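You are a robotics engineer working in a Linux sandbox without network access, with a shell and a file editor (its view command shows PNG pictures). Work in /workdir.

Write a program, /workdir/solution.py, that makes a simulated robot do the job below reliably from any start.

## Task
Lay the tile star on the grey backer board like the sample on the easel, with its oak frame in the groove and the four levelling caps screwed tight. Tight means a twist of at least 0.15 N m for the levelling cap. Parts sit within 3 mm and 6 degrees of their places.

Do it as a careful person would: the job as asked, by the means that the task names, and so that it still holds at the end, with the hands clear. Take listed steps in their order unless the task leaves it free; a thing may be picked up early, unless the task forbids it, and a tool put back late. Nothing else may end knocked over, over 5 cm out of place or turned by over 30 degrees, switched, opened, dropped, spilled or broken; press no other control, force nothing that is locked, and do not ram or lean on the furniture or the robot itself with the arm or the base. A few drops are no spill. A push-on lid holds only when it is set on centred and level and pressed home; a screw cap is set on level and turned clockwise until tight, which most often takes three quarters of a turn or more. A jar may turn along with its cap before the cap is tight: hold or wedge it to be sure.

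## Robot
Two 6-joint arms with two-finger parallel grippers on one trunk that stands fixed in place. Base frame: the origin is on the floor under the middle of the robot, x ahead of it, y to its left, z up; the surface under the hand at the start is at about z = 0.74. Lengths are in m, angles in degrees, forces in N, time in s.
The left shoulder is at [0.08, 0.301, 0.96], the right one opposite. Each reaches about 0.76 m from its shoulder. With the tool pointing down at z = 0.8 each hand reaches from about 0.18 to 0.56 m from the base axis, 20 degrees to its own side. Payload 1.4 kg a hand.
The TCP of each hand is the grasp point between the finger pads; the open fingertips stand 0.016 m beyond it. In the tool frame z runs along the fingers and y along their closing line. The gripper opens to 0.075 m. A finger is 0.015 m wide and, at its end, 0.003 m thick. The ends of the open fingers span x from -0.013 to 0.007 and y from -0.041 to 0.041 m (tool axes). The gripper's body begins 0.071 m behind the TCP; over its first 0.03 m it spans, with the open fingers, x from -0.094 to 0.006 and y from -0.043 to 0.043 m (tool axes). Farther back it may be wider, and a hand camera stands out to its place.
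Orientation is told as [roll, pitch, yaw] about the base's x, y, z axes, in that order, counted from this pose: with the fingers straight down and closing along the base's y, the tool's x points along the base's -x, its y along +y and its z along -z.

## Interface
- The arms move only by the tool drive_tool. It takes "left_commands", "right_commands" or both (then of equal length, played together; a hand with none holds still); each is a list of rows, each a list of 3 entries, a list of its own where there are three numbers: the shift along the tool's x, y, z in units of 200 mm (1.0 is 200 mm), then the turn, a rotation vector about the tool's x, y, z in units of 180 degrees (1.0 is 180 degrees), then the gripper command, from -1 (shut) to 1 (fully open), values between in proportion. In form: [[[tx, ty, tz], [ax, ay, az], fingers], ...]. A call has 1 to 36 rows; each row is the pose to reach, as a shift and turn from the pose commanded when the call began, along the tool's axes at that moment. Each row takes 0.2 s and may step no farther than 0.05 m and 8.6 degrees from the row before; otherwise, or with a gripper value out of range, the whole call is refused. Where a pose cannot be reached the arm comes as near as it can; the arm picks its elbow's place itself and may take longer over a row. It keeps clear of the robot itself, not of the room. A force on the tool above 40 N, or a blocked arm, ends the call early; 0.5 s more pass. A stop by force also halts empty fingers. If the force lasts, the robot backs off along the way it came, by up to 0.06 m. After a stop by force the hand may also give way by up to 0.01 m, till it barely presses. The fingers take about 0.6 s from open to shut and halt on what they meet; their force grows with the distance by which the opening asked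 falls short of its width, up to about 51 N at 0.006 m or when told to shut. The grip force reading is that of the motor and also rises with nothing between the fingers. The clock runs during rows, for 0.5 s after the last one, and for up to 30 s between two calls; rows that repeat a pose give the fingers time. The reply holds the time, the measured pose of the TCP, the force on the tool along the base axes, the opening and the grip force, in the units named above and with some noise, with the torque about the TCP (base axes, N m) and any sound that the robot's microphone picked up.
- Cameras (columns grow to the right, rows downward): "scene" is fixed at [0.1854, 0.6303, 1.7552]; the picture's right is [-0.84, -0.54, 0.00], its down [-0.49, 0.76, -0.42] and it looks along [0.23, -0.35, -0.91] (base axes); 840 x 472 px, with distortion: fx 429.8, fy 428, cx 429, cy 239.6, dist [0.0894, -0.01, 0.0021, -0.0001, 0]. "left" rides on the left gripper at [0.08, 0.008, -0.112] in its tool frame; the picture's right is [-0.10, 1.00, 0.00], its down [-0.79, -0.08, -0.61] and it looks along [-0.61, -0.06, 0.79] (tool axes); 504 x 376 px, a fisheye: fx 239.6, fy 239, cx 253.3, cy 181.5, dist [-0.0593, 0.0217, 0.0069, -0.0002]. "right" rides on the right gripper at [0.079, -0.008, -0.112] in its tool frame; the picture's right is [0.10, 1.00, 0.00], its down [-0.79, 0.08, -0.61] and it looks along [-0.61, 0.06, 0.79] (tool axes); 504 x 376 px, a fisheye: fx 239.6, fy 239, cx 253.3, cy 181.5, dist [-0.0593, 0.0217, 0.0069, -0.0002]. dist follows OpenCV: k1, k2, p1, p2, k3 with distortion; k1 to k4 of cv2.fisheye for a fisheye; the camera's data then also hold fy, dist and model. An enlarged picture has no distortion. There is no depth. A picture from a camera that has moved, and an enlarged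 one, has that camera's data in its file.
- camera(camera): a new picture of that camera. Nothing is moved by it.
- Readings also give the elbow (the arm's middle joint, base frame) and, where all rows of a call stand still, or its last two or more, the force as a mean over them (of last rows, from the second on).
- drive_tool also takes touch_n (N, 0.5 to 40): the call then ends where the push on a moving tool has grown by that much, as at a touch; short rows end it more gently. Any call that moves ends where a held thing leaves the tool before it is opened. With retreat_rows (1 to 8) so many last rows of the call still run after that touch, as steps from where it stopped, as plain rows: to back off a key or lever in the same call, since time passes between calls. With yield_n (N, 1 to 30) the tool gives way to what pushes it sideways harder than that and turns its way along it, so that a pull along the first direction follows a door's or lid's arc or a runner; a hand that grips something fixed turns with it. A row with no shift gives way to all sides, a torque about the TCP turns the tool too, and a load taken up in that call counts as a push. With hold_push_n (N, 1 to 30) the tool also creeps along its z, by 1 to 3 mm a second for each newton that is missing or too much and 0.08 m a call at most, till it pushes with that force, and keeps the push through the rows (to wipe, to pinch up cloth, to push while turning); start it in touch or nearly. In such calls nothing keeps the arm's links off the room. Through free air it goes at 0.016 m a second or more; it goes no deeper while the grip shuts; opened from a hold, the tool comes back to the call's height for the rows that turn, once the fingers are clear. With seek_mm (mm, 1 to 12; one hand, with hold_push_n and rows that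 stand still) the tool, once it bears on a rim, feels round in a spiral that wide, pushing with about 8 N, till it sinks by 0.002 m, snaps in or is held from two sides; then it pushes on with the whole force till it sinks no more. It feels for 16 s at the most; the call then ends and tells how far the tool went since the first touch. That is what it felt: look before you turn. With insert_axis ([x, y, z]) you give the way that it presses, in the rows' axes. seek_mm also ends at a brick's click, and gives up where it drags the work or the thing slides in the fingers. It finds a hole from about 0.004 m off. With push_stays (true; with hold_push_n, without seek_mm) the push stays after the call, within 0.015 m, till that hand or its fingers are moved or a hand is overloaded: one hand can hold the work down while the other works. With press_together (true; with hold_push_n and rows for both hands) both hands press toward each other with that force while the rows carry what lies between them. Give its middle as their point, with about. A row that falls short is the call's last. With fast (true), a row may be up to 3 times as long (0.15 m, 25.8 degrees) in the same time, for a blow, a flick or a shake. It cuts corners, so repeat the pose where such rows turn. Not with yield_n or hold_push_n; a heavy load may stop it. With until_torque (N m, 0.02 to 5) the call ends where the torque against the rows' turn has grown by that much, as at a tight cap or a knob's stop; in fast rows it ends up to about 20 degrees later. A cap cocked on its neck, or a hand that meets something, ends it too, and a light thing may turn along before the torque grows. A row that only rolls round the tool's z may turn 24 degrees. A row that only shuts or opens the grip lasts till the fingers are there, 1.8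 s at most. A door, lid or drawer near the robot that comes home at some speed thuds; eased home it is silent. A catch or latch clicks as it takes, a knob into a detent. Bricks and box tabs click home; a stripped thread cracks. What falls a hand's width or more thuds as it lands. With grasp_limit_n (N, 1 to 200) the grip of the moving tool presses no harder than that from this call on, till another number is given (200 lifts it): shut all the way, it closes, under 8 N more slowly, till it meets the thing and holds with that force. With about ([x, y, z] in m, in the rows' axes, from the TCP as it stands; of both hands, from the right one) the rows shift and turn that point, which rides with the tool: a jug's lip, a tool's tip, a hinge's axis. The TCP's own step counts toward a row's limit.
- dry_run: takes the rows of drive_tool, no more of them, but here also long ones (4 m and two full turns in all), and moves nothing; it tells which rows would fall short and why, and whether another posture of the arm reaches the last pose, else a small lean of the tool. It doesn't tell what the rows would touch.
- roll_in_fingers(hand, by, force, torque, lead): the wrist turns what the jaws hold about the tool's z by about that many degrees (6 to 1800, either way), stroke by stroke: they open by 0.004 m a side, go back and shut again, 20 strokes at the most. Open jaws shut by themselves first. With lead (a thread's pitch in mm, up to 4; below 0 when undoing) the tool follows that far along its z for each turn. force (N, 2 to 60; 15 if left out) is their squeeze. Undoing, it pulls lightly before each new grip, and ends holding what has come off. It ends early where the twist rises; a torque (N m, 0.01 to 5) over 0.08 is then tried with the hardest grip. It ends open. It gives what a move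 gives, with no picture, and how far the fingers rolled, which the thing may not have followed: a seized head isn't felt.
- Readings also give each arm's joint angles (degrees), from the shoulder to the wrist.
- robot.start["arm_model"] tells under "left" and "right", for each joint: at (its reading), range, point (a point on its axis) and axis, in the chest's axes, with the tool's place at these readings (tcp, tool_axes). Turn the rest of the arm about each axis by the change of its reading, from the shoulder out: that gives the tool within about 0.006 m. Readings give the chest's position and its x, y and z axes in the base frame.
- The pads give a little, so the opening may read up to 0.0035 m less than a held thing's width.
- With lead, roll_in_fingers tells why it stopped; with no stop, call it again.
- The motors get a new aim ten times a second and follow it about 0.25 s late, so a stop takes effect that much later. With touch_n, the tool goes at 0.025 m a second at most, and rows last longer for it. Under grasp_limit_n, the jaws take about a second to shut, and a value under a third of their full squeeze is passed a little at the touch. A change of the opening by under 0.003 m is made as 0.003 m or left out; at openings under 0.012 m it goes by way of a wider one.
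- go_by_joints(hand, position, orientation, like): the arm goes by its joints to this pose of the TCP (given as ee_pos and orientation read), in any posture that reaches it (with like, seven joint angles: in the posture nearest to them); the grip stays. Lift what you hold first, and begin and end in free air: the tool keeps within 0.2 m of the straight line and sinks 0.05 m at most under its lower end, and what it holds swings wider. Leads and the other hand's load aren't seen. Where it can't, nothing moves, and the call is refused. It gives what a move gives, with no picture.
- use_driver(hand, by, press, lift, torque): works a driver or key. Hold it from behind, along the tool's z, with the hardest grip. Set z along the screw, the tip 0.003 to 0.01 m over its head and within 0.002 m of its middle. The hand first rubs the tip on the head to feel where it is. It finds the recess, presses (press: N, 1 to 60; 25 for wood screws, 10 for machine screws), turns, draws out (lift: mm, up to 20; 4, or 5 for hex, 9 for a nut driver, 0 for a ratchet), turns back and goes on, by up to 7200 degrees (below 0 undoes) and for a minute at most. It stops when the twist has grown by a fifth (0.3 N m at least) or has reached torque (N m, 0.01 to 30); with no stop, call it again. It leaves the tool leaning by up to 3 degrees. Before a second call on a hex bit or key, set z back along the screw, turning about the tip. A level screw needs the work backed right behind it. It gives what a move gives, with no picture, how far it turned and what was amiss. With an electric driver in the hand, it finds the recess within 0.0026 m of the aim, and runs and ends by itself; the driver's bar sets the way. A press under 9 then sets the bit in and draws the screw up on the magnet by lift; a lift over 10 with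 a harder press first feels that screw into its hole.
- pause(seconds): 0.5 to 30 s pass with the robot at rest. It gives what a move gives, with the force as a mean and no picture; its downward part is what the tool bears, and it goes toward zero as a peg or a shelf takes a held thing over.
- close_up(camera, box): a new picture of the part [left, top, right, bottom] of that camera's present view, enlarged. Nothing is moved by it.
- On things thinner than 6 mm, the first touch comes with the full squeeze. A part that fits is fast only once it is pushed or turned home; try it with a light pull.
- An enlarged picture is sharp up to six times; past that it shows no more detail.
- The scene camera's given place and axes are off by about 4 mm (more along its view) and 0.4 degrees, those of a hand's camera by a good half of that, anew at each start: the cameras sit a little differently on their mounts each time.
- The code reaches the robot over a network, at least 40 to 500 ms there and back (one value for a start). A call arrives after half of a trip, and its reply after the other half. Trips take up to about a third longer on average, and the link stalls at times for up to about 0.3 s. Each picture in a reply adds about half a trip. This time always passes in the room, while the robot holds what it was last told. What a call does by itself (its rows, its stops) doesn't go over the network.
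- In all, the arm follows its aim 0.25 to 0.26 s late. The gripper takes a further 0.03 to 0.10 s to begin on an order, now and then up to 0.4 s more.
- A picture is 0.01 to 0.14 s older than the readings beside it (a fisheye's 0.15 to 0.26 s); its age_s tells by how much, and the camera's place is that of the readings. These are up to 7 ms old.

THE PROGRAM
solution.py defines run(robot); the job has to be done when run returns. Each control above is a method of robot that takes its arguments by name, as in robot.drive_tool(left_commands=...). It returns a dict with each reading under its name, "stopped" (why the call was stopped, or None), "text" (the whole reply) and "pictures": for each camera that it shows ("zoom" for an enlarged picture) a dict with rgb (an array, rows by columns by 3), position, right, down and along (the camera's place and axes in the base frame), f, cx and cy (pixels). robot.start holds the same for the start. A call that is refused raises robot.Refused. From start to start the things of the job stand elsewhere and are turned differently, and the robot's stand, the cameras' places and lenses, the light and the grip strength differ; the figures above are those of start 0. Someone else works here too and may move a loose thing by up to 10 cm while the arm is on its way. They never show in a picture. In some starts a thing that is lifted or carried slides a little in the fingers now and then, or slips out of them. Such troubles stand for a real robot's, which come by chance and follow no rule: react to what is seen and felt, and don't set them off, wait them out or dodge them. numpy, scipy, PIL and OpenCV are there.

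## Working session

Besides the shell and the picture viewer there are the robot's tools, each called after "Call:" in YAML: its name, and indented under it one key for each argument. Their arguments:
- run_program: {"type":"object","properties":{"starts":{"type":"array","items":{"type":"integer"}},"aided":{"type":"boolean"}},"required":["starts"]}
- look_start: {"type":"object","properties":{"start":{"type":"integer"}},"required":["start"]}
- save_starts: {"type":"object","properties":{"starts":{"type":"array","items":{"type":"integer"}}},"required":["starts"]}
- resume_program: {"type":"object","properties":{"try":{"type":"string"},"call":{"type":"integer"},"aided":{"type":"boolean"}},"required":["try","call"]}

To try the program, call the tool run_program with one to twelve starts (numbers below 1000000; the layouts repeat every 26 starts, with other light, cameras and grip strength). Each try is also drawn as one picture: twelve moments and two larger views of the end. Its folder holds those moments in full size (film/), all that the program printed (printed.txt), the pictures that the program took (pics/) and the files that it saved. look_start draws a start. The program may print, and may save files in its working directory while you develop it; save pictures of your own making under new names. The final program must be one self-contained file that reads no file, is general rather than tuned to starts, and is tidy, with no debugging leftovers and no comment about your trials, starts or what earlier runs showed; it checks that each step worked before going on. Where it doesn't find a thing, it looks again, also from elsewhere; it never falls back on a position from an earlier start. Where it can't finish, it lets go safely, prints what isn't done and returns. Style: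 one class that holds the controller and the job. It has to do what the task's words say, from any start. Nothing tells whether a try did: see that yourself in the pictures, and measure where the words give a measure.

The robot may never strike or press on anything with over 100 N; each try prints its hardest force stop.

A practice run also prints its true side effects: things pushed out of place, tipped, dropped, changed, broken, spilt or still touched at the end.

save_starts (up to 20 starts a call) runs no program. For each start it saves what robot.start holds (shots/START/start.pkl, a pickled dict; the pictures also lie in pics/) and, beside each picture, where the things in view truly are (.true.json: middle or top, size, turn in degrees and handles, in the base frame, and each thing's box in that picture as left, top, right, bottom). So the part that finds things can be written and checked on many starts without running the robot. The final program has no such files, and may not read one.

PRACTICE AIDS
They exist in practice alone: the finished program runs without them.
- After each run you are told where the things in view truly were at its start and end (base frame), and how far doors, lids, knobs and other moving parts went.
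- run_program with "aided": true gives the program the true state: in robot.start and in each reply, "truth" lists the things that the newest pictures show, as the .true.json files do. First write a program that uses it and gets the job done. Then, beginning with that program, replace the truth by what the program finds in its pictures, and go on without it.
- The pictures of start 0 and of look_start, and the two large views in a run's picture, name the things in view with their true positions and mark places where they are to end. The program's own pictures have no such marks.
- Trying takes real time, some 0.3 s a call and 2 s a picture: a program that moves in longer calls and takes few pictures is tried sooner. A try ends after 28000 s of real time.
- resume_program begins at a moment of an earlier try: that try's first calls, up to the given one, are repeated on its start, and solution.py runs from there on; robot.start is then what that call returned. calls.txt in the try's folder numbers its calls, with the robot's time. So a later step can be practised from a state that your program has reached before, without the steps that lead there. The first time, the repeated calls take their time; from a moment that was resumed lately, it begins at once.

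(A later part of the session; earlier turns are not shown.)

```bash
cd /workdir && cat src/e_plan.py
```

```text
    # ---- Keeping clear ----

    def obstacles(self, *ignored):
        """The blocks that stand on the table or beside it. Laid tiles count smaller, as a finger goes between them."""
        blocks = self.easel_blocks() + [self.board_block(), block(np.eye(4), (-0.1, -0.44, 0), (0.165, 0.44, 0.865))]
        laid = [part.pose for part in self.parts if part.placed and part.kind in TILES]
        blocks += [block(frame, (-0.023, -0.023, 0), (0.023, 0.023, 0.01)) for frame in [self.board, *laid]]
        for quarter in range(4):
            cross = self.board @ pose(rz(quarter * np.pi / 2)) @ shift(PITCH / 2, PITCH / 2)
            blocks += [block(cross, np.array(half) * [-MM, -MM, 0], np.array(half) * MM)
                       for half in ((13, 1.8, 5), (1.8, 13, 5), (3, 3, 22))]
            blocks.append(block(cross @ shift(83 * MM, 83 * MM), (-0.006, -0.006, 0), (0.006, 0.006, 0.005)))
        return blocks + [part_block(part.kind, part.pose) for part in self.parts
                         if not (part.placed and part.kind in TILES or any(part is other for other in ignored))]

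    def clearance(self, hand, tool, opening, blocks, load=()):
        """The least gap between the blocks and an arm, with the points of a load given in the tool's frame."""
        fingers = FINGER_POINTS[:, :3] + np.outer(FINGER_POINTS[:, 3], [0, opening / 2, 0])
        bulk = np.r_[PALM_POINTS, apply(self.arms[hand].mount, CAMERA_POINTS)]
        points = apply(tool, np.r_[fingers, bulk, np.reshape(load, (-1, 3))])
        margins = np.r_[0.03 * (TIP - fingers[:, 2]), np.full(len(bulk), 3 * MM), np.zeros(len(load))]
        joints = arm_chain(hand, arm_joints(hand, tool)[0])[0]
        links = np.r_[np.linspace(joints[2], joints[3], 5), joints[4:5], [apply(tool, [-0.044, 0, -0.13])]]
        points, margins = np.r_[points, links], np.r_[margins, np.full(len(links), 0.045)]
        least = (points[:, 2] - TABLE - margins + 5 * MM * (np.arange(len(points)) < len(fingers))).min()
        for tall in (True, False):
            near = [each for each in blocks if (each[1].max() > 0.11) == tall
                    and (tall or np.linalg.norm(each[0][:3, 3] - tool[:3, 3]) < 0.3)]
            low = tall | (points[:, 2] - margins < TABLE + 0.07)
            least = min(least, (gaps(points[low], near) - margins[low]).min(initial=1.0))
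        return least

    def route(self, hand, goal, opening, load=(), ignored=()):
        """Poses through which a swing to the goal keeps clear of everything, or None."""
        start, blocks = self.true_tool(hand), self.obstacles(*ignored)
        need = min(8 * MM, *(0.7 * self.clearance(hand, end, opening, blocks, load) for end in (start, goal)))

        def drawn_back(tool, rise, back):
            return shift(*UP * rise - rz(self.bearing(hand, tool[:3, 3]))[:, 0] * back) @ tool

        def clear(first, second):
            q = [arm_joints(hand, tool)[0] for tool in (first, second)]
            count = int(max(np.linalg.norm((second - first)[:3, 3]) / 0.02, np.abs(q[1] - q[0]).max() / 0.1)) + 2
            return self.ease(hand, second) > -3 * MM and all(
                self.clearance(hand, arm_chain(hand, between)[2], opening, blocks, load) >= need
                for between in np.linspace(*q, count + 1)[1:])

        ways = [[]] + [[drawn_back(start, rise, out), drawn_back(goal, rise, back)]
                       for rise in (0.015, 0.04, 0.08, 0.14) for out, back in product((0, 0.06, 0.15), repeat=2)]
        for way in ways:
            stops = [start, *way, goal]
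            if all(clear(*leg) for leg in zip(stops, stops[1:])):
                return stops[1:]
        return None

    # ---- Planning ----

    @staticmethod
    @cache
    def grasps(kind):
        """The ways to hold a part, cheapest first: the tool's pose in its frame as it is taken, and once it hangs."""
        leans = np.array([0, 10, 20, 28, 36, 42, 47, 50]) * DEG
        if kind == "strip":
            ways = product(leans, np.array([-70, -45, -22, 0, 22, 45, 70, 85]) * MM,
                           np.array([0, -12, 12, -24, 24, -36, 36, -45, 45]) * DEG, (0, 2))
        elif kind == "cap":
            ways = product(leans, [0], [0], np.arange(0, 4, 0.25))
        else:
            ways = product(leans, np.array([0, 17]) * MM, [0], range(4))
        result = []
        for lean, back, roll, quarter in ways:
            tool = pose(ry(-lean) @ DOWN, (-back, 0, 0)) @ shift(-3 * MM * np.sin(lean), 0, -TIP)
            tool = shift(z=GRIP_HEIGHT[kind] - apply(tool, [6.1 * MM, 0, TIP])[2]) @ tool
            turn = pose(rz(quarter * np.pi / 2))
            deeper = shift(z=-max(abs(roll) / (6 * DEG) - 4, 0) * MM)
            result.append(SimpleNamespace(
                tool=turn @ turned(rx(roll), SIZE[kind] * [0, 0, 0.75]) @ deeper @ tool, grip=turn @ tool, roll=roll,
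                way=(lean, back, quarter % (4 / SYMMETRY[kind])), plain=not roll and quarter < 4 / SYMMETRY[kind],
                cost=(lean / (45 * DEG)) ** 2 + (roll / (12 * DEG)) ** 2 + (back / 0.3 / SIZE[kind][0]) ** 2))
        return sorted(result, key=lambda grasp: grasp.cost)

    def strain(self, hand, tools, opening, blocks, slack=0.0):
        """What it costs to bring a hand to these poses, or infinity. Tight spots and past failures cost more."""
        ease = room = 1.0
        for tool in tools:
            ease = min(ease, self.ease(hand, tool))
            if ease < -slack or tool[1, 3] * SIDE[hand] < -0.2:
                return np.inf
        for tool in tools:
            room = min(room, self.clearance(hand, tool, opening, blocks))
            if room < 1 * MM - slack:
                return np.inf
        failed = self.failed_at(hand, tools)
        if failed > 2:
            return np.inf
        return 1.5 * np.exp(-ease / 0.015) + 5 * np.exp(-ease / 0.004) + 4 * np.exp(-room / 0.0025) + 2.5 * failed

    def failed_at(self, hand, tools):
        """How often something has gone wrong with this hand at about one of these poses."""
        return sum(other == hand and any(np.linalg.norm((tool - where)[:3, 3]) < 0.015
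                                         and np.linalg.norm((tool - where)[:3, :3]) < 0.17 for tool in tools)
                   for other, where in self.failures)

    def failure(self, hand, tool, reason):
        """A setback that counts against a tool pose in the plans to come."""
        self.failures.append((hand, tool))
        return Setback(reason)

    def table_strain(self, hand, kind, tool, blocks):
        """The cost of taking or leaving a part on the table, and the opening that suits."""
        tools = [shift(z=rise) @ tool for rise in (0, 0.015, HOVER)]
        cost = self.strain(hand, tools, OPENING[kind], blocks)
        narrow = OPENING[kind] - 9 * MM
        if cost <= 0.5 or self.ease(hand, tool) < 0:
            return cost, OPENING[kind]
        return min((cost, OPENING[kind]), (0.5 + self.strain(hand, tools, narrow, blocks), narrow))

    def filled(self, kind, quarter):
        return any(slot.part and (slot.kind, slot.quarter) == (kind, quarter % 4) for slot in self.slots)

    def seating(self, slot, grip, tilt, attempt=0):
        """The steps that bring a held part home: its pose and the force on it in the slot's frame, and the rows."""
        if slot.kind == "strip":
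            return self.strip_seating(slot, tilt)
        return self.cap_seating(attempt) if slot.kind == "cap" else self.tile_seating(slot, grip)

    @staticmethod
    def cap_seating(attempt):
        """Rub a cap over its stem till it drops on, and start its thread. Each attempt aims a little elsewhere."""
        aside = rz(2.4 * attempt)[:, 0] * np.sqrt(attempt) * 0.7 * MM
        steps = [(pose(rz(20 * DEG), aside + rise * UP), 0 * UP, rows) for rise, rows in ((0.024, 0), (0.012, 4))]
        for k in range(9):
            way = rz(k * np.pi / 4)[:, 0]
            steps.append((pose(rz((20 - 3 * k) * DEG), aside + 1.2 * MM * way + 0.009 * UP), 0.4 * way - UP, 1 + (k == 0)))
        return steps + [(pose(rz(-turn * DEG), THREAD * UP), -3 * UP, 3) for turn in (10, 20)]

    def tile_seating(self, slot, grip):
        """Set a tile down short of the spacers and slide it up to them; one between two spacers goes in edge first."""
        x, y, z = np.eye(3)
        outward = x if slot.kind == "blue" else x + y
        pinched = np.round(np.abs(grip[:3, 1])) * (0.7 if slot.kind == "green" else -0.7 * x)
        fence = sum((rz(k * np.pi / 2)[:, 0] for k in range(1 if slot.kind == "blue" else 2)
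                     if self.filled("strip", slot.quarter + k)), np.zeros(3))
        short, home = shift(*(3.5 * outward - 2.5 * fence) * MM), shift(*-0.6 * MM * outward)
        entry = short @ shift(y=3.5 * MM) @ turned(rx(6.5 * DEG), -0.028 * y) if slot.kind == "blue" else short
        steps = [(shift(z=0.028) @ entry, 0 * z, 0), (shift(z=0.007) @ entry, 0 * z, 5)]
        if fence.any():
            dipped = entry @ turned(Rotation.from_rotvec(np.cross(z, fence) * 6.5 * DEG).as_matrix(), 0.028 * fence)
            way = ((13, -4.5, 4), (13, 1, 3), (2, 0.5, 4)) if slot.kind == "blue" else ((8, -4.5, 4), (1, -3.5, 3), (0, 0.5, 4))
            steps = [(shift(*(rise * z + out * fence) * MM) @ dipped, 0 * z, rows)
                     for rise, out, rows in ((27, -4.5, 0), *way)]
        steps += [(entry, -1.2 * z, 4), (entry, -1.5 * z, 1)]
        if slot.kind == "blue":
            steps += [(shift(y=-4.1 * MM) @ entry, -1.5 * z - 2.5 * y, 5), (shift(y=-0.6 * MM) @ short, -2 * z - 2 * y, 4)]
        return steps + [(home, -1.5 * z - 3 * outward, 5), (home, -1.2 * z - 0.3 * outward + pinched, 2)]

    def strip_seating(self, slot, tilt):
        """Dip a strip's inner edge into the groove, slide it up to the tiles, which squares them, and press it home.

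        Where its tail meets another strip, the tail goes in first. Where reach is short it stays tilted.
        The last step pulls it outward, which only a strip in the groove withstands.
        A steeply tilted strip does not fit into the groove, and is set on the edge of the bed instead.
        """
        x, y, z = np.eye(3)
        tilted = turned(rx(-tilt), 0.006 * y)
        if tilt == STEEP:
            return [(shift(-2.5 * MM, 2.8 * MM, rise * MM) @ tilted, -force * z, rows)
                    for rise, force, rows in ((32, 0, 0), (11, 0, 6), (5, 1.5, 5), (5, 1, 1))]
        upright = tilted if tilt > STRIP_TILTS[0] else shift()
        boxed = self.filled("strip", slot.quarter - 1)
        entry = shift(3.5 * MM) @ turned(ry(-1.5 * DEG), -0.095 * x) @ tilted if boxed else shift(-4.5 * MM) @ tilted
        aside, rest = (-8, 5 - 6 * np.sin(tilt)) if self.filled("blue", slot.quarter) else (-3, 4)
        steps = [(shift(0, out * MM, rise * MM) @ entry, force, rows) for out, rise, force, rows in (
            (aside, 30, 0 * z, 0), (aside, 12, 0 * z, 4), (aside, rest, -1.0 * z, 4), (0, 3, -1.5 * z + 4 * y, 7),
            (0, 0, -3.5 * z + 2 * y, 4))]
        if boxed:
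            steps += [(shift(-4 * MM) @ entry, -2 * z + y - 3.5 * x, 5), (tilted, -4 * z + y - 2 * x, 4)]
        else:
            steps += [(upright, -1.5 * z + 3.5 * x, 6), (upright, -4 * z + y + x, 4)]
        return steps + [(upright, -4 * z - y, 4), (upright, -1.5 * z - 3 * y, 5)]

    @staticmethod
    def caging(grip):
        """How to work a strip from the bed into the groove: the tool's pose at a fingertip, and that tip's way.

        The strip leans on the outer finger, while the inner one slides over the bed and pushes its foot off the edge.
        """
        roll = STEEP + 7 * DEG
        corner = np.array([6.1 * MM, np.sign(grip[1, 1]) * CAGE / 2, TIP])
        turn, along = rx(-roll) @ grip[:3, :3], apply(grip, corner)[0] - 3 * MM
        return pose(turn, -turn @ corner), [shift(along, y * MM, 6.3 * MM) for y in (13.5, 5.5, 12)]

    def ending(self, hand, grip, slots, blocks, slack=0.0):
        """The easiest way to bring a part that is held so into one of the slots, or None."""
        options = []
        for slot in slots:
            frame, count = self.board @ slot.frame, SYMMETRY[slot.kind]
            tilts = [0.0]
            if slot.kind == "strip":
                tilts = [STEEP] if slot.early and not self.filled("blue", slot.quarter) else STRIP_TILTS
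            for turn, tilt in product(np.arange(count) * 2 * np.pi / count, tilts):
                alike = pose(rz(turn)) @ grip
                if self.ease(hand, frame @ pose(rx(-tilt)) @ alike) > -10 * MM - slack:
                    steps = self.seating(slot, alike, tilt)[::-1]
                    tools = [frame @ step @ alike for step, _, _ in steps[:-1:len(steps) // 5 + 1] + steps[-1:]]
                    if tilt == STEEP:
                        tool, way = self.caging(alike)
                        tools.append(frame @ shift(z=3 * MM) @ way[1] @ tool)
                    cost = (tilt / (12 * DEG)) ** 2 + self.strain(hand, tools, RELEASE[slot.kind], blocks, slack)
                    cost += slot.kind == "strip" and self.filled("strip", slot.quarter - 1)
                    options.append(SimpleNamespace(hand=hand, grip=alike, cost=cost, slot=slot, tilt=tilt))
        return min((option for option in options if option.cost < np.inf), key=lambda option: option.cost, default=None)

    def direct_way(self, parts, slots):
        """The cheapest way to pick one of the parts up so that it can be seated without letting go, or None."""
        blocks, around = self.obstacles(), [self.obstacles(part) for part in parts]
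        best, least, endings = None, np.inf, {}
        for grasp, hand in product(self.grasps(parts[0].kind), SIDE):
            if grasp.cost >= least or abs(grasp.roll) > 30 * DEG:
                break
            for part, others in zip(parts, around):
                if endings.get((hand, grasp.way), True) is None:
                    break
                cost, opening = self.table_strain(hand, part.kind, part.pose @ grasp.tool, others)
                if cost + grasp.cost < least:
                    if (hand, grasp.way) not in endings:
                        endings[hand, grasp.way] = self.ending(hand, grasp.grip, slots, blocks)
                    ending = endings[hand, grasp.way]
                    if ending and cost + grasp.cost + ending.cost < least:
                        least = cost + grasp.cost + ending.cost
                        best = SimpleNamespace(hand=hand, part=part, tool=grasp.tool, grip=grasp.grip, opening=opening)
        return best

    def beginnings(self, part, count=6, move=np.eye(4)):
        """The easiest ways to pick a part up, where it is or after a move."""
        blocks, result = self.obstacles(part), []
        for grasp, hand in product(self.grasps(part.kind), SIDE):
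            if len(result) == count and grasp.cost > result[-1].cost:
                break
            cost, opening = self.table_strain(hand, part.kind, move @ part.pose @ grasp.tool, blocks)
            if cost < np.inf:
                result.append(SimpleNamespace(hand=hand, part=part, tool=grasp.tool, grip=grasp.grip, opening=opening,
                                              cost=cost + grasp.cost))
                result = sorted(result, key=lambda start: start.cost)[:count]
        return result

    def sweeps(self, slot):
        """The ways to turn a cap on its stem: hand, grip, and the yaws from which and to which a stroke goes."""
        blocks, frame, result = self.obstacles(slot.part), self.board @ slot.frame, []
        for hand, grasp in product(SIDE, self.grasps("cap")):
            if grasp.plain:
                yaws = self.bearing(hand, frame[:3, 3]) - yaw_of(frame) + np.arange(70, -71, -10) * DEG
                free = "".join("+" if self.strain(hand, [frame @ pose(rz(yaw), rise * UP) @ grasp.grip for rise in (0, 0.015)],
                                                  0.036, blocks) < 2 else " " for yaw in yaws)
                run = max(free.split(), key=len, default="")
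                if len(run) > 3:
                    result.append(SimpleNamespace(hand=hand, grip=grasp.grip, first=yaws[free.index(run)],
                                                  span=(len(run) - 1) * 10 * DEG, cost=20 / len(run) + grasp.cost))
        return result

    def facing(self, hand, kind, frame, grip):
        """Of the grips that are alike on a part at this pose, the one that points most nearly away from the arm."""
        step = 2 * np.pi / SYMMETRY[kind]
        off = yaw_of(frame @ grip @ pose(DOWN)) - self.bearing(hand, frame[:3, 3])
        return pose(rz(-step * round(off / step))) @ grip

    def room_for(self, kind, frame, blocks):
        """The gap between a part at this pose and the blocks; below zero where it leaves the known tabletop."""
        points = apply(frame, PART_POINTS[kind])
        local = apply(inverse(self.board), points)[:, :2]
        inside = np.all((local >= self.extent[0]) & (local <= self.extent[1]))
        return gaps(points, blocks).min() if inside else -1.0

    def spots(self, part, shunned=None):
        """Free poses on the table for a part, with their costs: roomy and handy ones first."""
        blocks, result = self.obstacles(part), []
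        yaws = np.arange(0, 360 / SYMMETRY[part.kind], 30) * DEG
        for x, y in product(*(np.arange(low, high, 0.025) for low, high in self.extent.T)):
            place = apply(self.board, (x, y, 3 * MM - BED_HEIGHT))
            reach = np.hypot(place[0] - 0.06, abs(place[1]) - 0.3)
            if not 0.22 < reach < 0.6 or gaps(place[None], blocks)[0] < 0.03:
                continue
            cost = ((reach - 0.4) / 0.15) ** 2 + np.linalg.norm(place - part.pose[:3, 3]) / 0.4
            if shunned is not None:
                cost += 20 * np.exp(-np.linalg.norm(place - shunned) / 0.1) + 20 * np.exp(-np.hypot(x, y) / 0.1)
            for yaw in yaws:
                room = self.room_for(part.kind, flat(place, TABLE, yaw), blocks)
                if room > 0.012:
                    result.append((cost + 3 * np.exp(-room / 0.02), flat(place, TABLE, yaw)))
        return sorted(result, key=lambda spot: spot[0])

    def staging(self, part, holds, endings=(), shunned=None):
        """Where to set a part down from one of the holds, so that it can be taken again for one of the endings."""
        blocks, options = self.obstacles(part), []

        def easiest(ways, frame):
            grips = [self.facing(way.hand, part.kind, frame, way.grip) for way in ways]
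            costs = [self.table_strain(way.hand, part.kind, frame @ grip, blocks)[0] + way.cost
                     for way, grip in zip(ways, grips)]
            return min(zip(costs, ways, grips), key=lambda option: option[0], default=(0.0,))

        for cost, frame in self.spots(part, shunned):
            cost += easiest(endings, frame)[0]
            if cost < np.inf:
                more, hold, grip = easiest(holds, frame)
                if more < np.inf:
                    options.append(SimpleNamespace(hold=hold, frame=frame, grip=grip, cost=cost + more))
            if len(options) == 40:
                break
        return min(options, key=lambda option: option.cost, default=None)

    def endings(self, slots, count=4, bare=False):
        """For each hand, the easiest ways to seat a part in one of the slots; with bare, as if no parts lay about."""
        blocks, result = self.obstacles(*self.loose() * bare), []
        for hand in SIDE:
            best = []
            for grasp in self.grasps(slots[0].kind):
                if grasp.plain and (len(best) < count or grasp.cost < best[-1].cost):
                    ending = self.ending(hand, grasp.grip, slots, blocks)
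                    if ending:
                        ending.cost += grasp.cost
                        best = sorted(best + [ending], key=lambda option: option.cost)[:count]
            result += best
        return result

    @staticmethod
    def slides(part):
        """The ways in which a part slides: straight when pushed toward its middle, swinging when pushed at an end.

        Each gives its cost, the direction into the face, that of the push, a point on its line, and one step.
        """
        middle, along, result = middle_of(part.kind, part.pose), rz(yaw_of(part.pose))[:, 0], []
        faces, slants = {"strip": (2, [0]), "cap": (16, [0])}.get(part.kind, (4, [0, 0.3, -0.3]))
        for angle, slant in product(np.arange(faces) * 2 * np.pi / faces, slants):
            way = rz(angle + slant) @ along
            result.append((2 * abs(slant), rz(angle) @ along, way, middle, shift(*way * 0.02)))
        quarters, off, pivot, cost = ((1, 3), 0.08, 0.08, 5) if part.kind == "strip" else (range(4), 0.017, 0.065, 1)
        for quarter, end in product(quarters, (1, -1)) if part.kind != "cap" else ():
            way = rz(quarter * np.pi / 2) @ along
            aside = end * np.cross(way, UP)
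            result.append((cost, way, way, middle + off * aside,
                           turned(rz(end * 0.02 / (off + pivot)), middle - pivot * aside)))
        return result

    def pushers(self, part, inward, way, point, moves):
        """Stances in which the shut fingers glide on the table or hook over a part's top: hand, cost and tool poses."""
        points = apply(part.pose, PART_POINTS[part.kind])
        foot, top = points[:, 2].min(), points[:, 2].max()
        for low, hand, lean, spin, yaw in product((foot + 1.5 * MM, top - 4.5 * MM), SIDE,
                                                  np.array([0, 20, 35, 45, 52, 58, 64]) * DEG,
                                                  np.array([0, 90, -90]) * DEG, np.array([0, 22, -22]) * DEG):
            turn = rz(self.bearing(hand, point) + yaw) @ ry(-lean) @ rz(spin) @ DOWN
            fingers = FINGER_POINTS[:, :3] @ turn.T
            rise = fingers[:, 2] - fingers[:, 2].min()
            lead = np.where(low + rise < top, fingers @ inward, -1)
            touch = fingers[lead > lead.max() - 0.5 * MM].mean(0)
            overhang = lead.max() - lead[rise < 1 * MM].max()
            face = point - way * ((point - points[points[:, 2] > low - 2 * MM]) @ inward).max() / (way @ inward)
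            track = [face - max(7 * MM - overhang, 1 * MM) * inward] + [apply(move, face) for move in moves]
            cost = (lean / (60 * DEG)) ** 2 + overhang / 0.02 + (low - foot > 2 * MM) + 2 * (inward @ turn[:, 0] < -0.3)
            yield hand, cost, [pose(turn, np.r_[(place - touch)[:2], low - fingers[:, 2].min()]) for place in track]

    def pushing(self, part):
        """The easiest push that brings a part toward where it is easy to take, or None."""
        blocks, best, least = self.obstacles(part), None, np.inf
        gap = min(gaps(apply(part.pose, PART_POINTS[part.kind]), blocks).min() - 2 * MM, 5 * MM)
        for cost, inward, way, point, step in self.slides(part):
            moves, ends = [step], []
            while len(moves) < 12 and self.room_for(part.kind, moves[-1] @ part.pose, blocks) > gap:
                ends += [(start.cost + len(moves) / 2, len(moves)) for start in self.beginnings(part, 1, moves[-1])
                         if start.cost < AWKWARD[part.kind] - 1.5]
                if len(ends) > 1:
                    break
                moves.append(step @ moves[-1])
            if not ends:
                continue
            more, count = min(ends)
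            moves = moves[:min(max(count, 2), 4)]
            for hand, total, tools in self.pushers(part, inward, way, point, moves):
                total += cost + more
                if total < least:
                    total += self.strain(hand, [*tools, shift(z=0.025) @ tools[0]], 0.0, blocks)
                if total < least:
                    best, least = SimpleNamespace(hand=hand, part=part, tools=tools, move=moves[-1], cost=total), total
        return best
```

```bash
cd /workdir && cat src/g_hold.py src/h_job.py src/z_run.py
```

```text
    # ---- Handling parts ----

    def go(self, hand, goal, opening=None):
        """Bring a hand to a pose on a clear way, with its fingers at an opening unless they hold something."""
        for other, arm in self.arms.items():
            if other != hand and not arm.parked:
                self.park(other)
        arm = self.arms[hand]
        held = arm.held
        load = apply(held.pose, PART_POINTS[held.part.kind]) if held else ()
        way = self.route(hand, goal, arm.opening if held else opening, load, [held and held.part])
        if way is None:
            raise self.failure(hand, goal, "there is no clear way")
        arm.parked = False
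        for stops in (way, [goal]):
            self.swing(hand, stops, None if held else 2 * opening / OPEN - 1)
            off = np.linalg.norm((self.true_tool(hand) - goal)[:3, 3])
            if not 0.008 < off < 0.025:
                break
        if off > 0.012:
            raise self.failure(hand, goal, "the hand did not get there")

    def lift(self, hand, height=HOVER):
        tool = self.true_tool(hand)
        self.slide(hand, [shift(z=rise) @ tool for rise in (0.012, height)], pace=5 * MM)

    def look_at(self, hand, kind):
        return self.look(hand, WIDE_VIEW if kind == "strip" else NEAR_VIEW, margin=7)

    def find_again(self, hand, part):
        """The pose of a part just below the hand. Where it is not there, its surroundings are put in doubt."""
        view = self.look_at(hand, part.kind)
        found = self.refit(view, part)
        self.robot.say('seen', round(found.score, 2), round(found.share, 2), tw(inverse(part.pose) @ found.pose))
        if not found.good or self.pattern_differs(view, part.kind, found.pose):
            self.forget(part)
            self.doubts.append(part.pose[:3, 3])
            self.lift(hand, 0.025)
            raise Setback("a part is not where it was")
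        part.pose = flat(found.pose[:2, 3], part.pose[2, 3], yaw_of(found.pose))
        return found.pose

    def pick(self, start):
        """Take a part and lift it."""
        hand, part = start.hand, start.part
        arm = self.arms[hand]
        self.go(hand, shift(z=HOVER) @ part.pose @ start.tool, start.opening)
        seen = self.find_again(hand, part)
        self.slide(hand, [shift(z=SIZE[part.kind][2] - GRIP_HEIGHT[part.kind] + 5 * MM) @ seen @ start.tool], pace=6 * MM)
        self.slide(hand, [seen @ start.tool], pace=3 * MM)
        self.robot.say('down', ((self.true_tool(hand) - seen @ start.tool)[:3, 3] / MM).round(1))
        if (self.true_tool(hand) - seen @ start.tool)[2, 3] < 3 * MM:
            self.set_fingers(hand, 0.0)
        if abs(arm.opening - HELD_OPENING[part.kind]) > 2.5 * MM:
            self.set_fingers(hand, start.opening)
            self.lift(hand)
            self.doubts.append(part.pose[:3, 3])
            raise self.failure(hand, part.pose @ start.tool, "the fingers did not get hold")
        off = to_twist(inverse(self.true_tool(hand)) @ seen @ start.tool) * [0, 1, 0, 1, 0, 1]
        taken = from_twist(off) @ inverse(start.grip)
        arm.held = SimpleNamespace(part=part, pose=taken, taken=taken, plain=inverse(start.grip))
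        self.slide(hand, [shift(z=0.012) @ seen @ start.tool, shift(z=HOVER) @ seen @ start.tool], pace=6 * MM)

    def rename_grip(self, hand, grip):
        """Count the held part's frame so that the tool has about this pose in it, as far as its symmetry allows."""
        held = self.arms[hand].held
        step = 2 * np.pi / SYMMETRY[held.part.kind]
        turn = pose(rz(-step * round(yaw_of(grip @ held.pose) / step)))
        held.pose, held.taken, held.plain = held.pose @ turn, held.taken @ turn, held.plain @ turn

    def let_go(self, hand, opening):
        arm = self.arms[hand]
        frame, part = self.true_tool(hand) @ arm.held.pose, arm.held.part
        arm.held = None
        self.set_fingers(hand, opening)
        self.lift(hand)
        return part, frame

    def put_down(self, hand, spot):
        """Set the held part on a free spot of the table."""
        held = self.arms[hand].held
        self.rename_grip(hand, spot.grip)
        grip = inverse(held.pose)
        if self.table_strain(hand, held.part.kind, spot.frame @ grip, self.obstacles(held.part))[0] == np.inf:
            grip = spot.grip
        self.go(hand, shift(z=HOVER) @ spot.frame @ grip)
        self.bear(hand, grip, [(shift(z=0.008) @ spot.frame, 0 * UP, 5), (spot.frame, -1.5 * UP, 4),
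                               (spot.frame, -1.0 * UP, 1)])
        part, frame = self.let_go(hand, OPENING[held.part.kind] - 9 * MM)
        part.pose = flat(frame[:2, 3], TABLE, yaw_of(frame))
        self.find_again(hand, part)

    def put_aside(self, hand):
        held = self.arms[hand].held
        spot = self.staging(held.part, [SimpleNamespace(hand=hand, grip=inverse(held.plain), cost=0.0)])
        if spot is None:
            raise Unfinished("there is no room to set a part down")
        self.put_down(hand, spot)

    def push(self, way):
        """Push a part along with the shut fingers."""
        hand, part = way.hand, way.part
        self.go(hand, shift(z=0.025) @ way.tools[0], 0.0)
        found = self.refit(self.look_at(hand, part.kind), part)
        self.robot.say('push', round(found.score, 2), round(found.share, 2), tw(inverse(part.pose) @ found.pose))
        if found.share > 0.4 and not found.good:
            self.doubts.append(part.pose[:3, 3])
            raise self.failure(hand, way.tools[0], "a part is not where it was")
        off = shift(*(found.pose - part.pose)[:3, 3] * (found.share > 0.4))
        tips = [off @ tool @ shift(z=TIP) for tool in way.tools]
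        down = -1.2 * UP
        steps = [(shift(z=0.008) @ tips[0], 0 * UP, 4), (tips[0], down, 5)]
        steps += [(second, 0.8 * unit((second - first)[:3, 3]) + down, 5) for first, second in zip(tips, tips[1:])]
        self.bear(hand, shift(z=-TIP), steps + [(tips[-1], down, 1), (0.7 * tips[-1] + 0.3 * tips[-2], 0 * UP, 3)])
        self.failures.append((hand, way.tools[0]))
        part.pose = way.move @ part.pose
        self.doubts.append(part.pose[:3, 3])
        self.lift(hand)

    def seat(self, hand, slots):
        """Bring the held part home in the easiest of the slots, and let go."""
        held = self.arms[hand].held
        part = held.part
        ending = self.ending(hand, inverse(held.plain), slots, self.obstacles(part))
        if ending is None:
            raise Setback("the part cannot be seated as it is held")
        slot = ending.slot
        self.robot.say('SEAT', part.kind, slot.quarter, hand, round(np.arccos(-ending.grip[2, 2]) / DEG), round(ending.tilt / DEG), round(ending.cost, 1))
        self.rename_grip(hand, ending.grip)
        self.go(hand, self.board @ slot.frame @ self.seating(slot, ending.grip, ending.tilt)[0][0] @ inverse(held.pose))
        for attempt in range(10 if part.kind == "cap" else 3):
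            view = self.look_at(hand, part.kind)
            if not self.fit_held(view):
                raise Setback("the part sits awry in the fingers")
            frame, grip = self.fit_board(view) @ slot.frame, inverse(held.pose)
            if not self.ending(hand, grip, [slot], self.obstacles(part), slack=4 * MM):
                raise Setback("the part has slid too far in the fingers")
            steps = [(frame @ step, frame[:3, :3] @ force, rows)
                     for step, force, rows in self.seating(slot, grip, ending.tilt, attempt)]
            self.slide(hand, [steps[0][0] @ grip], pace=4 * MM)
            self.bear(hand, grip, steps[1:])
            miss = inverse(steps[-1][0]) @ self.true_tool(hand) @ held.pose
            self.robot.say('miss', tw(miss))
            if self.is_home(part.kind, miss):
                break
            self.slide(hand, [shift(z=0.012) @ self.true_tool(hand), steps[0][0] @ grip], pace=5 * MM)
        else:
            self.suspect = True
            raise self.failure(hand, steps[0][0] @ grip, "the part does not go home")
        if part.kind == "strip":
            self.relax(hand)
        if ending.tilt == STEEP:
            self.ease_in(hand, frame)
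        else:
            self.let_go(hand, RELEASE[part.kind])
        slot.part, part.placed, self.inspected = part, True, False
        part.pose = self.board @ slot.frame @ shift(z=THREAD * (part.kind == "cap"))
        view = self.look_at(hand, part.kind)
        board = self.fit_board(view)
        fits = [(each, self.fit_laid(view, board, each)) for each in self.slots if each.part and not each.tight]
        self.robot.say('END', *[f"{each.kind[0]}{each.quarter}:{found.score:.2f}/{found.share:.1f}/{found.miss / MM:.1f}" + (str(tw(inverse(each.part.pose) @ found.pose)) if each is slot else '') for each, found in fits if found.share > 0.5 or each is slot])
        self.suspect = any(found.share > 0.5 and not found.in_place for _, found in fits)

    @staticmethod
    def is_home(kind, miss):
        """Whether a part that misses its last step by this much has gone home."""
        gone = apply(miss, FOOTPRINT[kind]) - FOOTPRINT[kind]
        if kind == "strip":
            return abs(gone[:, 1].mean()) < 5.5 * MM and np.all(np.abs(gone) < np.array([7, 8, 6]) * MM)
        return gone[:, 2].max() < 2.8 * MM and np.abs(miss[:2, 3]).max() < 6 * MM

    def ease_in(self, hand, frame):
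        """Let go of a strip that leans on the edge of the bed, and work it into the groove between the fingers.

        Fingers that stand wider than they are told would close on the strip as soon as both touch it.
        """
        arm = self.arms[hand]
        tool, way = self.caging(inverse(arm.held.pose))
        ready, pushed, back = (frame @ place for place in way)
        arm.held = None
        self.set_fingers(hand, CAGE)
        arm.grip = max(arm.grip, 2 * (arm.opening + 0.2 * MM) / OPEN - 1)
        outward = -frame[:3, 1]
        self.bear(hand, tool, [(ready, 0 * UP, 8), (ready, -1.6 * UP, 4), (ready, 0.7 * outward - 1.5 * UP, 3),
                               (pushed, outward - 1.5 * UP, 16), (pushed, 1.8 * outward - 1.7 * UP, 6)])
        self.robot.peek(self, hand, frame, 'pushed')
        self.bear(hand, tool, [(shift(z=2 * MM) @ back, 0 * UP, 8)])
        self.robot.peek(self, hand, frame, 'back')
        self.set_fingers(hand, 32 * MM)
        self.lift(hand)

    def tighten(self, slot):
        """Turn a cap clockwise, stroke by stroke, till two strokes in a row end on the twist asked for."""
        sweep = min(self.sweeps(slot), key=lambda option: option.cost, default=None)
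        if sweep is None:
            raise Unfinished("a cap cannot be reached to turn it")
        hand, grip, rows = sweep.hand, sweep.grip, int(sweep.span / (7 * DEG)) + 1
        self.go(hand, self.board @ slot.frame @ pose(rz(sweep.first), 0.022 * UP) @ grip, RELEASE["cap"])
        frame = self.fit_board(self.look_at(hand, "cap")) @ slot.frame
        stops = 0
        while stops < 2 and slot.turned < 1.6 * THREAD_TURN:
            rise = (1 * MM + THREAD * max(1 - slot.turned / THREAD_TURN, 0)) * UP
            first, last = (frame @ pose(rz(yaw), rise) for yaw in (sweep.first, sweep.first - sweep.span))
            self.slide(hand, [first @ grip], pace=13 * MM if slot.turned else 4 * MM)
            self.set_fingers(hand, 0.0)
            reply = self.bear(hand, grip, [(last, -1.0 * UP, rows)], until_torque=TIGHT)
            gone = sweep.span - to_twist(inverse(last @ grip) @ self.true_tool(hand))[:3] @ grip[2, :3]
            slot.turned += gone
            stops = stops * (gone < 25 * DEG) + 1 if reply["stopped"] else 0
            if stops: self.robot.say('stop', round(gone / DEG), round(slot.turned / DEG), self.arms[hand].opening)
            self.relax(hand)
            self.set_fingers(hand, RELEASE["cap"])
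        self.lift(hand, 0.025)
        if stops < 2:
            raise Unfinished("a cap does not get tight")
        slot.tight, slot.part.pose = True, self.board @ slot.frame

    # ---- The job ----

    def open_slots(self):
        """The slots whose turn it is. A strip that is tilted in goes before the tiles.

        The strips go in clockwise from the far one, which leaves their tails free; far caps go first.
        """
        def rank(slot):
            within = {"strip": -slot.quarter % 4, "cap": slot.quarter in (1, 2)}.get(slot.kind, 0)
            return (-1, 0) if slot.early else (list(SLOT).index(slot.kind), within)

        slots = [slot for slot in self.slots if not slot.part]
        return [slot for slot in slots if rank(slot) == min(map(rank, slots))]

    def clear_away(self, place, spared=None):
        """Move the loose part that is most in the way of reaching a place."""
        def hindrance(part):
            base = np.array([0.06, 0.3 * np.sign(place[1]), place[2]])
            return gaps(place + unit(base - place) * np.array([[0], [0.05], [0.1]]), [part_block(part.kind, part.pose)]).min()

        for part in sorted(self.loose(), key=hindrance)[:5]:
            starts = part.cleared < 2 and part is not spared and self.beginnings(part)
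            spot = starts and self.staging(part, starts, shunned=place)
            if spot:
                part.cleared += 1
                self.robot.say('CLEAR', part.kind, part.pose[:2, 3], spot.frame[:2, 3])
                self.pick(spot.hold)
                return self.put_down(spot.hold.hand, spot)
        raise Unfinished("there is no way to get at a part or at its place")

    def fill(self, slots):
        """Seat a part in one of the slots, or else do what has to come before that."""
        kind = slots[0].kind
        for distance in (0.0, 0.04):
            self.search(kind, distance)
        parts = self.loose(kind)
        if not parts:
            raise Unfinished(f"a {NAME[kind]} was not found")
        if not any(start.cost < AWKWARD[kind] for part in parts for start in self.beginnings(part, 1)):
            if self.push_one(parts):
                return
        start = self.direct_way(parts, slots)
        if start:
            self.pick(start)
            return self.seat(start.hand, slots)
        endings = self.endings(slots)
        if not endings:
            return self.clear_away((self.board @ slots[0].frame)[:3, 3])
        for part in parts:
            starts = self.beginnings(part)
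            spot = starts and self.staging(part, starts, endings)
            if spot:
                self.robot.say('STAGE', part.kind, part.pose[:2, 3], spot.frame[:2, 3], round(spot.cost, 1))
                self.pick(spot.hold)
                return self.put_down(spot.hold.hand, spot)
        if not self.push_one(parts):
            self.clear_away(parts[0].pose[:3, 3], parts[0])

    def push_one(self, parts):
        """Push one of the parts to where it is easier to take. Tells whether there was a way to."""
        way = min(filter(None, map(self.pushing, parts)), key=lambda option: option.cost, default=None)
        if way:
            self.robot.say('DRAG', way.part.kind, way.part.pose[:2, 3], (way.move @ way.part.pose)[:2, 3], way.hand, round((apply(way.tools[0], [0, 0, TIP])[2] - TABLE) / MM), round(np.arccos(-way.tools[0][2, 2]) / DEG), round(way.cost, 1))
            self.push(way)
        return way is not None

    def inspect(self):
        """Look over the board from two sides. Parts that are not in their places count as loose again."""
        views = [self.view_of(self.board[:3, 3], 0.13, spin) for spin in (25 * DEG, -45 * DEG)]
        boards = [self.fit_board(view) for view in views]
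        self.inspected, self.suspect, out = True, False, []
        for slot in (slot for slot in self.slots if slot.part and not slot.tight):
            fits = [self.fit_laid(view, board, slot) for view, board in zip(views, boards)]
            out.append(f"{slot.kind[0]}{slot.quarter}:" + ",".join(f"{f.score:.2f}/{f.share:.1f}/{f.miss / MM:.1f}" for f in fits))
            fits = [found for found in fits if found.share > 0.3]
            if fits and not any(found.in_place for found in fits):
                found = max(fits, key=lambda fit: fit.score)
                part, slot.part, slot.turned = slot.part, None, 0.0
                part.placed, part.pose = False, found.pose
                if not found.there:
                    self.forget(part)
                    self.doubts.append(part.pose[:3, 3])
                print(f"A {NAME[slot.kind]} is not in its place")
        self.robot.say('INSPECT', *out)

    def step(self):
        """Do the next thing. Tells whether there was anything left to do."""
        slots = self.open_slots()
        holding = [hand for hand, arm in self.arms.items() if arm.held]
        slack = [slot for slot in self.slots if slot.kind == "cap" and slot.part and not slot.tight]
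        capless = not any(self.filled("cap", quarter) for quarter in range(4))
        if holding:
            self.put_aside(holding[0])
        elif self.doubts:
            self.take_stock(self.view_of(np.r_[self.doubts.pop()[:2], TABLE]))
        elif slack:
            self.tighten(slack[0])
        elif self.suspect or not self.inspected and (not slots or slots[0].kind == "cap" and capless):
            self.inspect()
        elif slots:
            self.fill(slots)
        else:
            return False
        return True

    def work(self):
        """Work step by step, and plan anew after each setback."""
        setbacks = 0
        for _ in range(150):
            try:
                self.robot.keep(self)
                if not self.step():
                    return
            except (Setback, self.robot.Refused) as setback:
                setbacks += 1
                print(f"Setback: {setback}")
                if setbacks > 9:
                    break
        raise Unfinished("too much went wrong")

    def choose_early_strips(self):
        for slot in self.slots:
            slot.early = slot.kind == "strip" and not self.endings([slot], 1, bare=True)

    def do_job(self):
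        try:
            self.get_ready()
            self.choose_early_strips()
            self.work()
        except Unfinished as reason:
            print(f"Not finished: {reason}")
        for hand in SIDE:
            if not self.arms[hand].parked:
                self.park(hand)


def run(robot):
    TileStar(robot).do_job()
```

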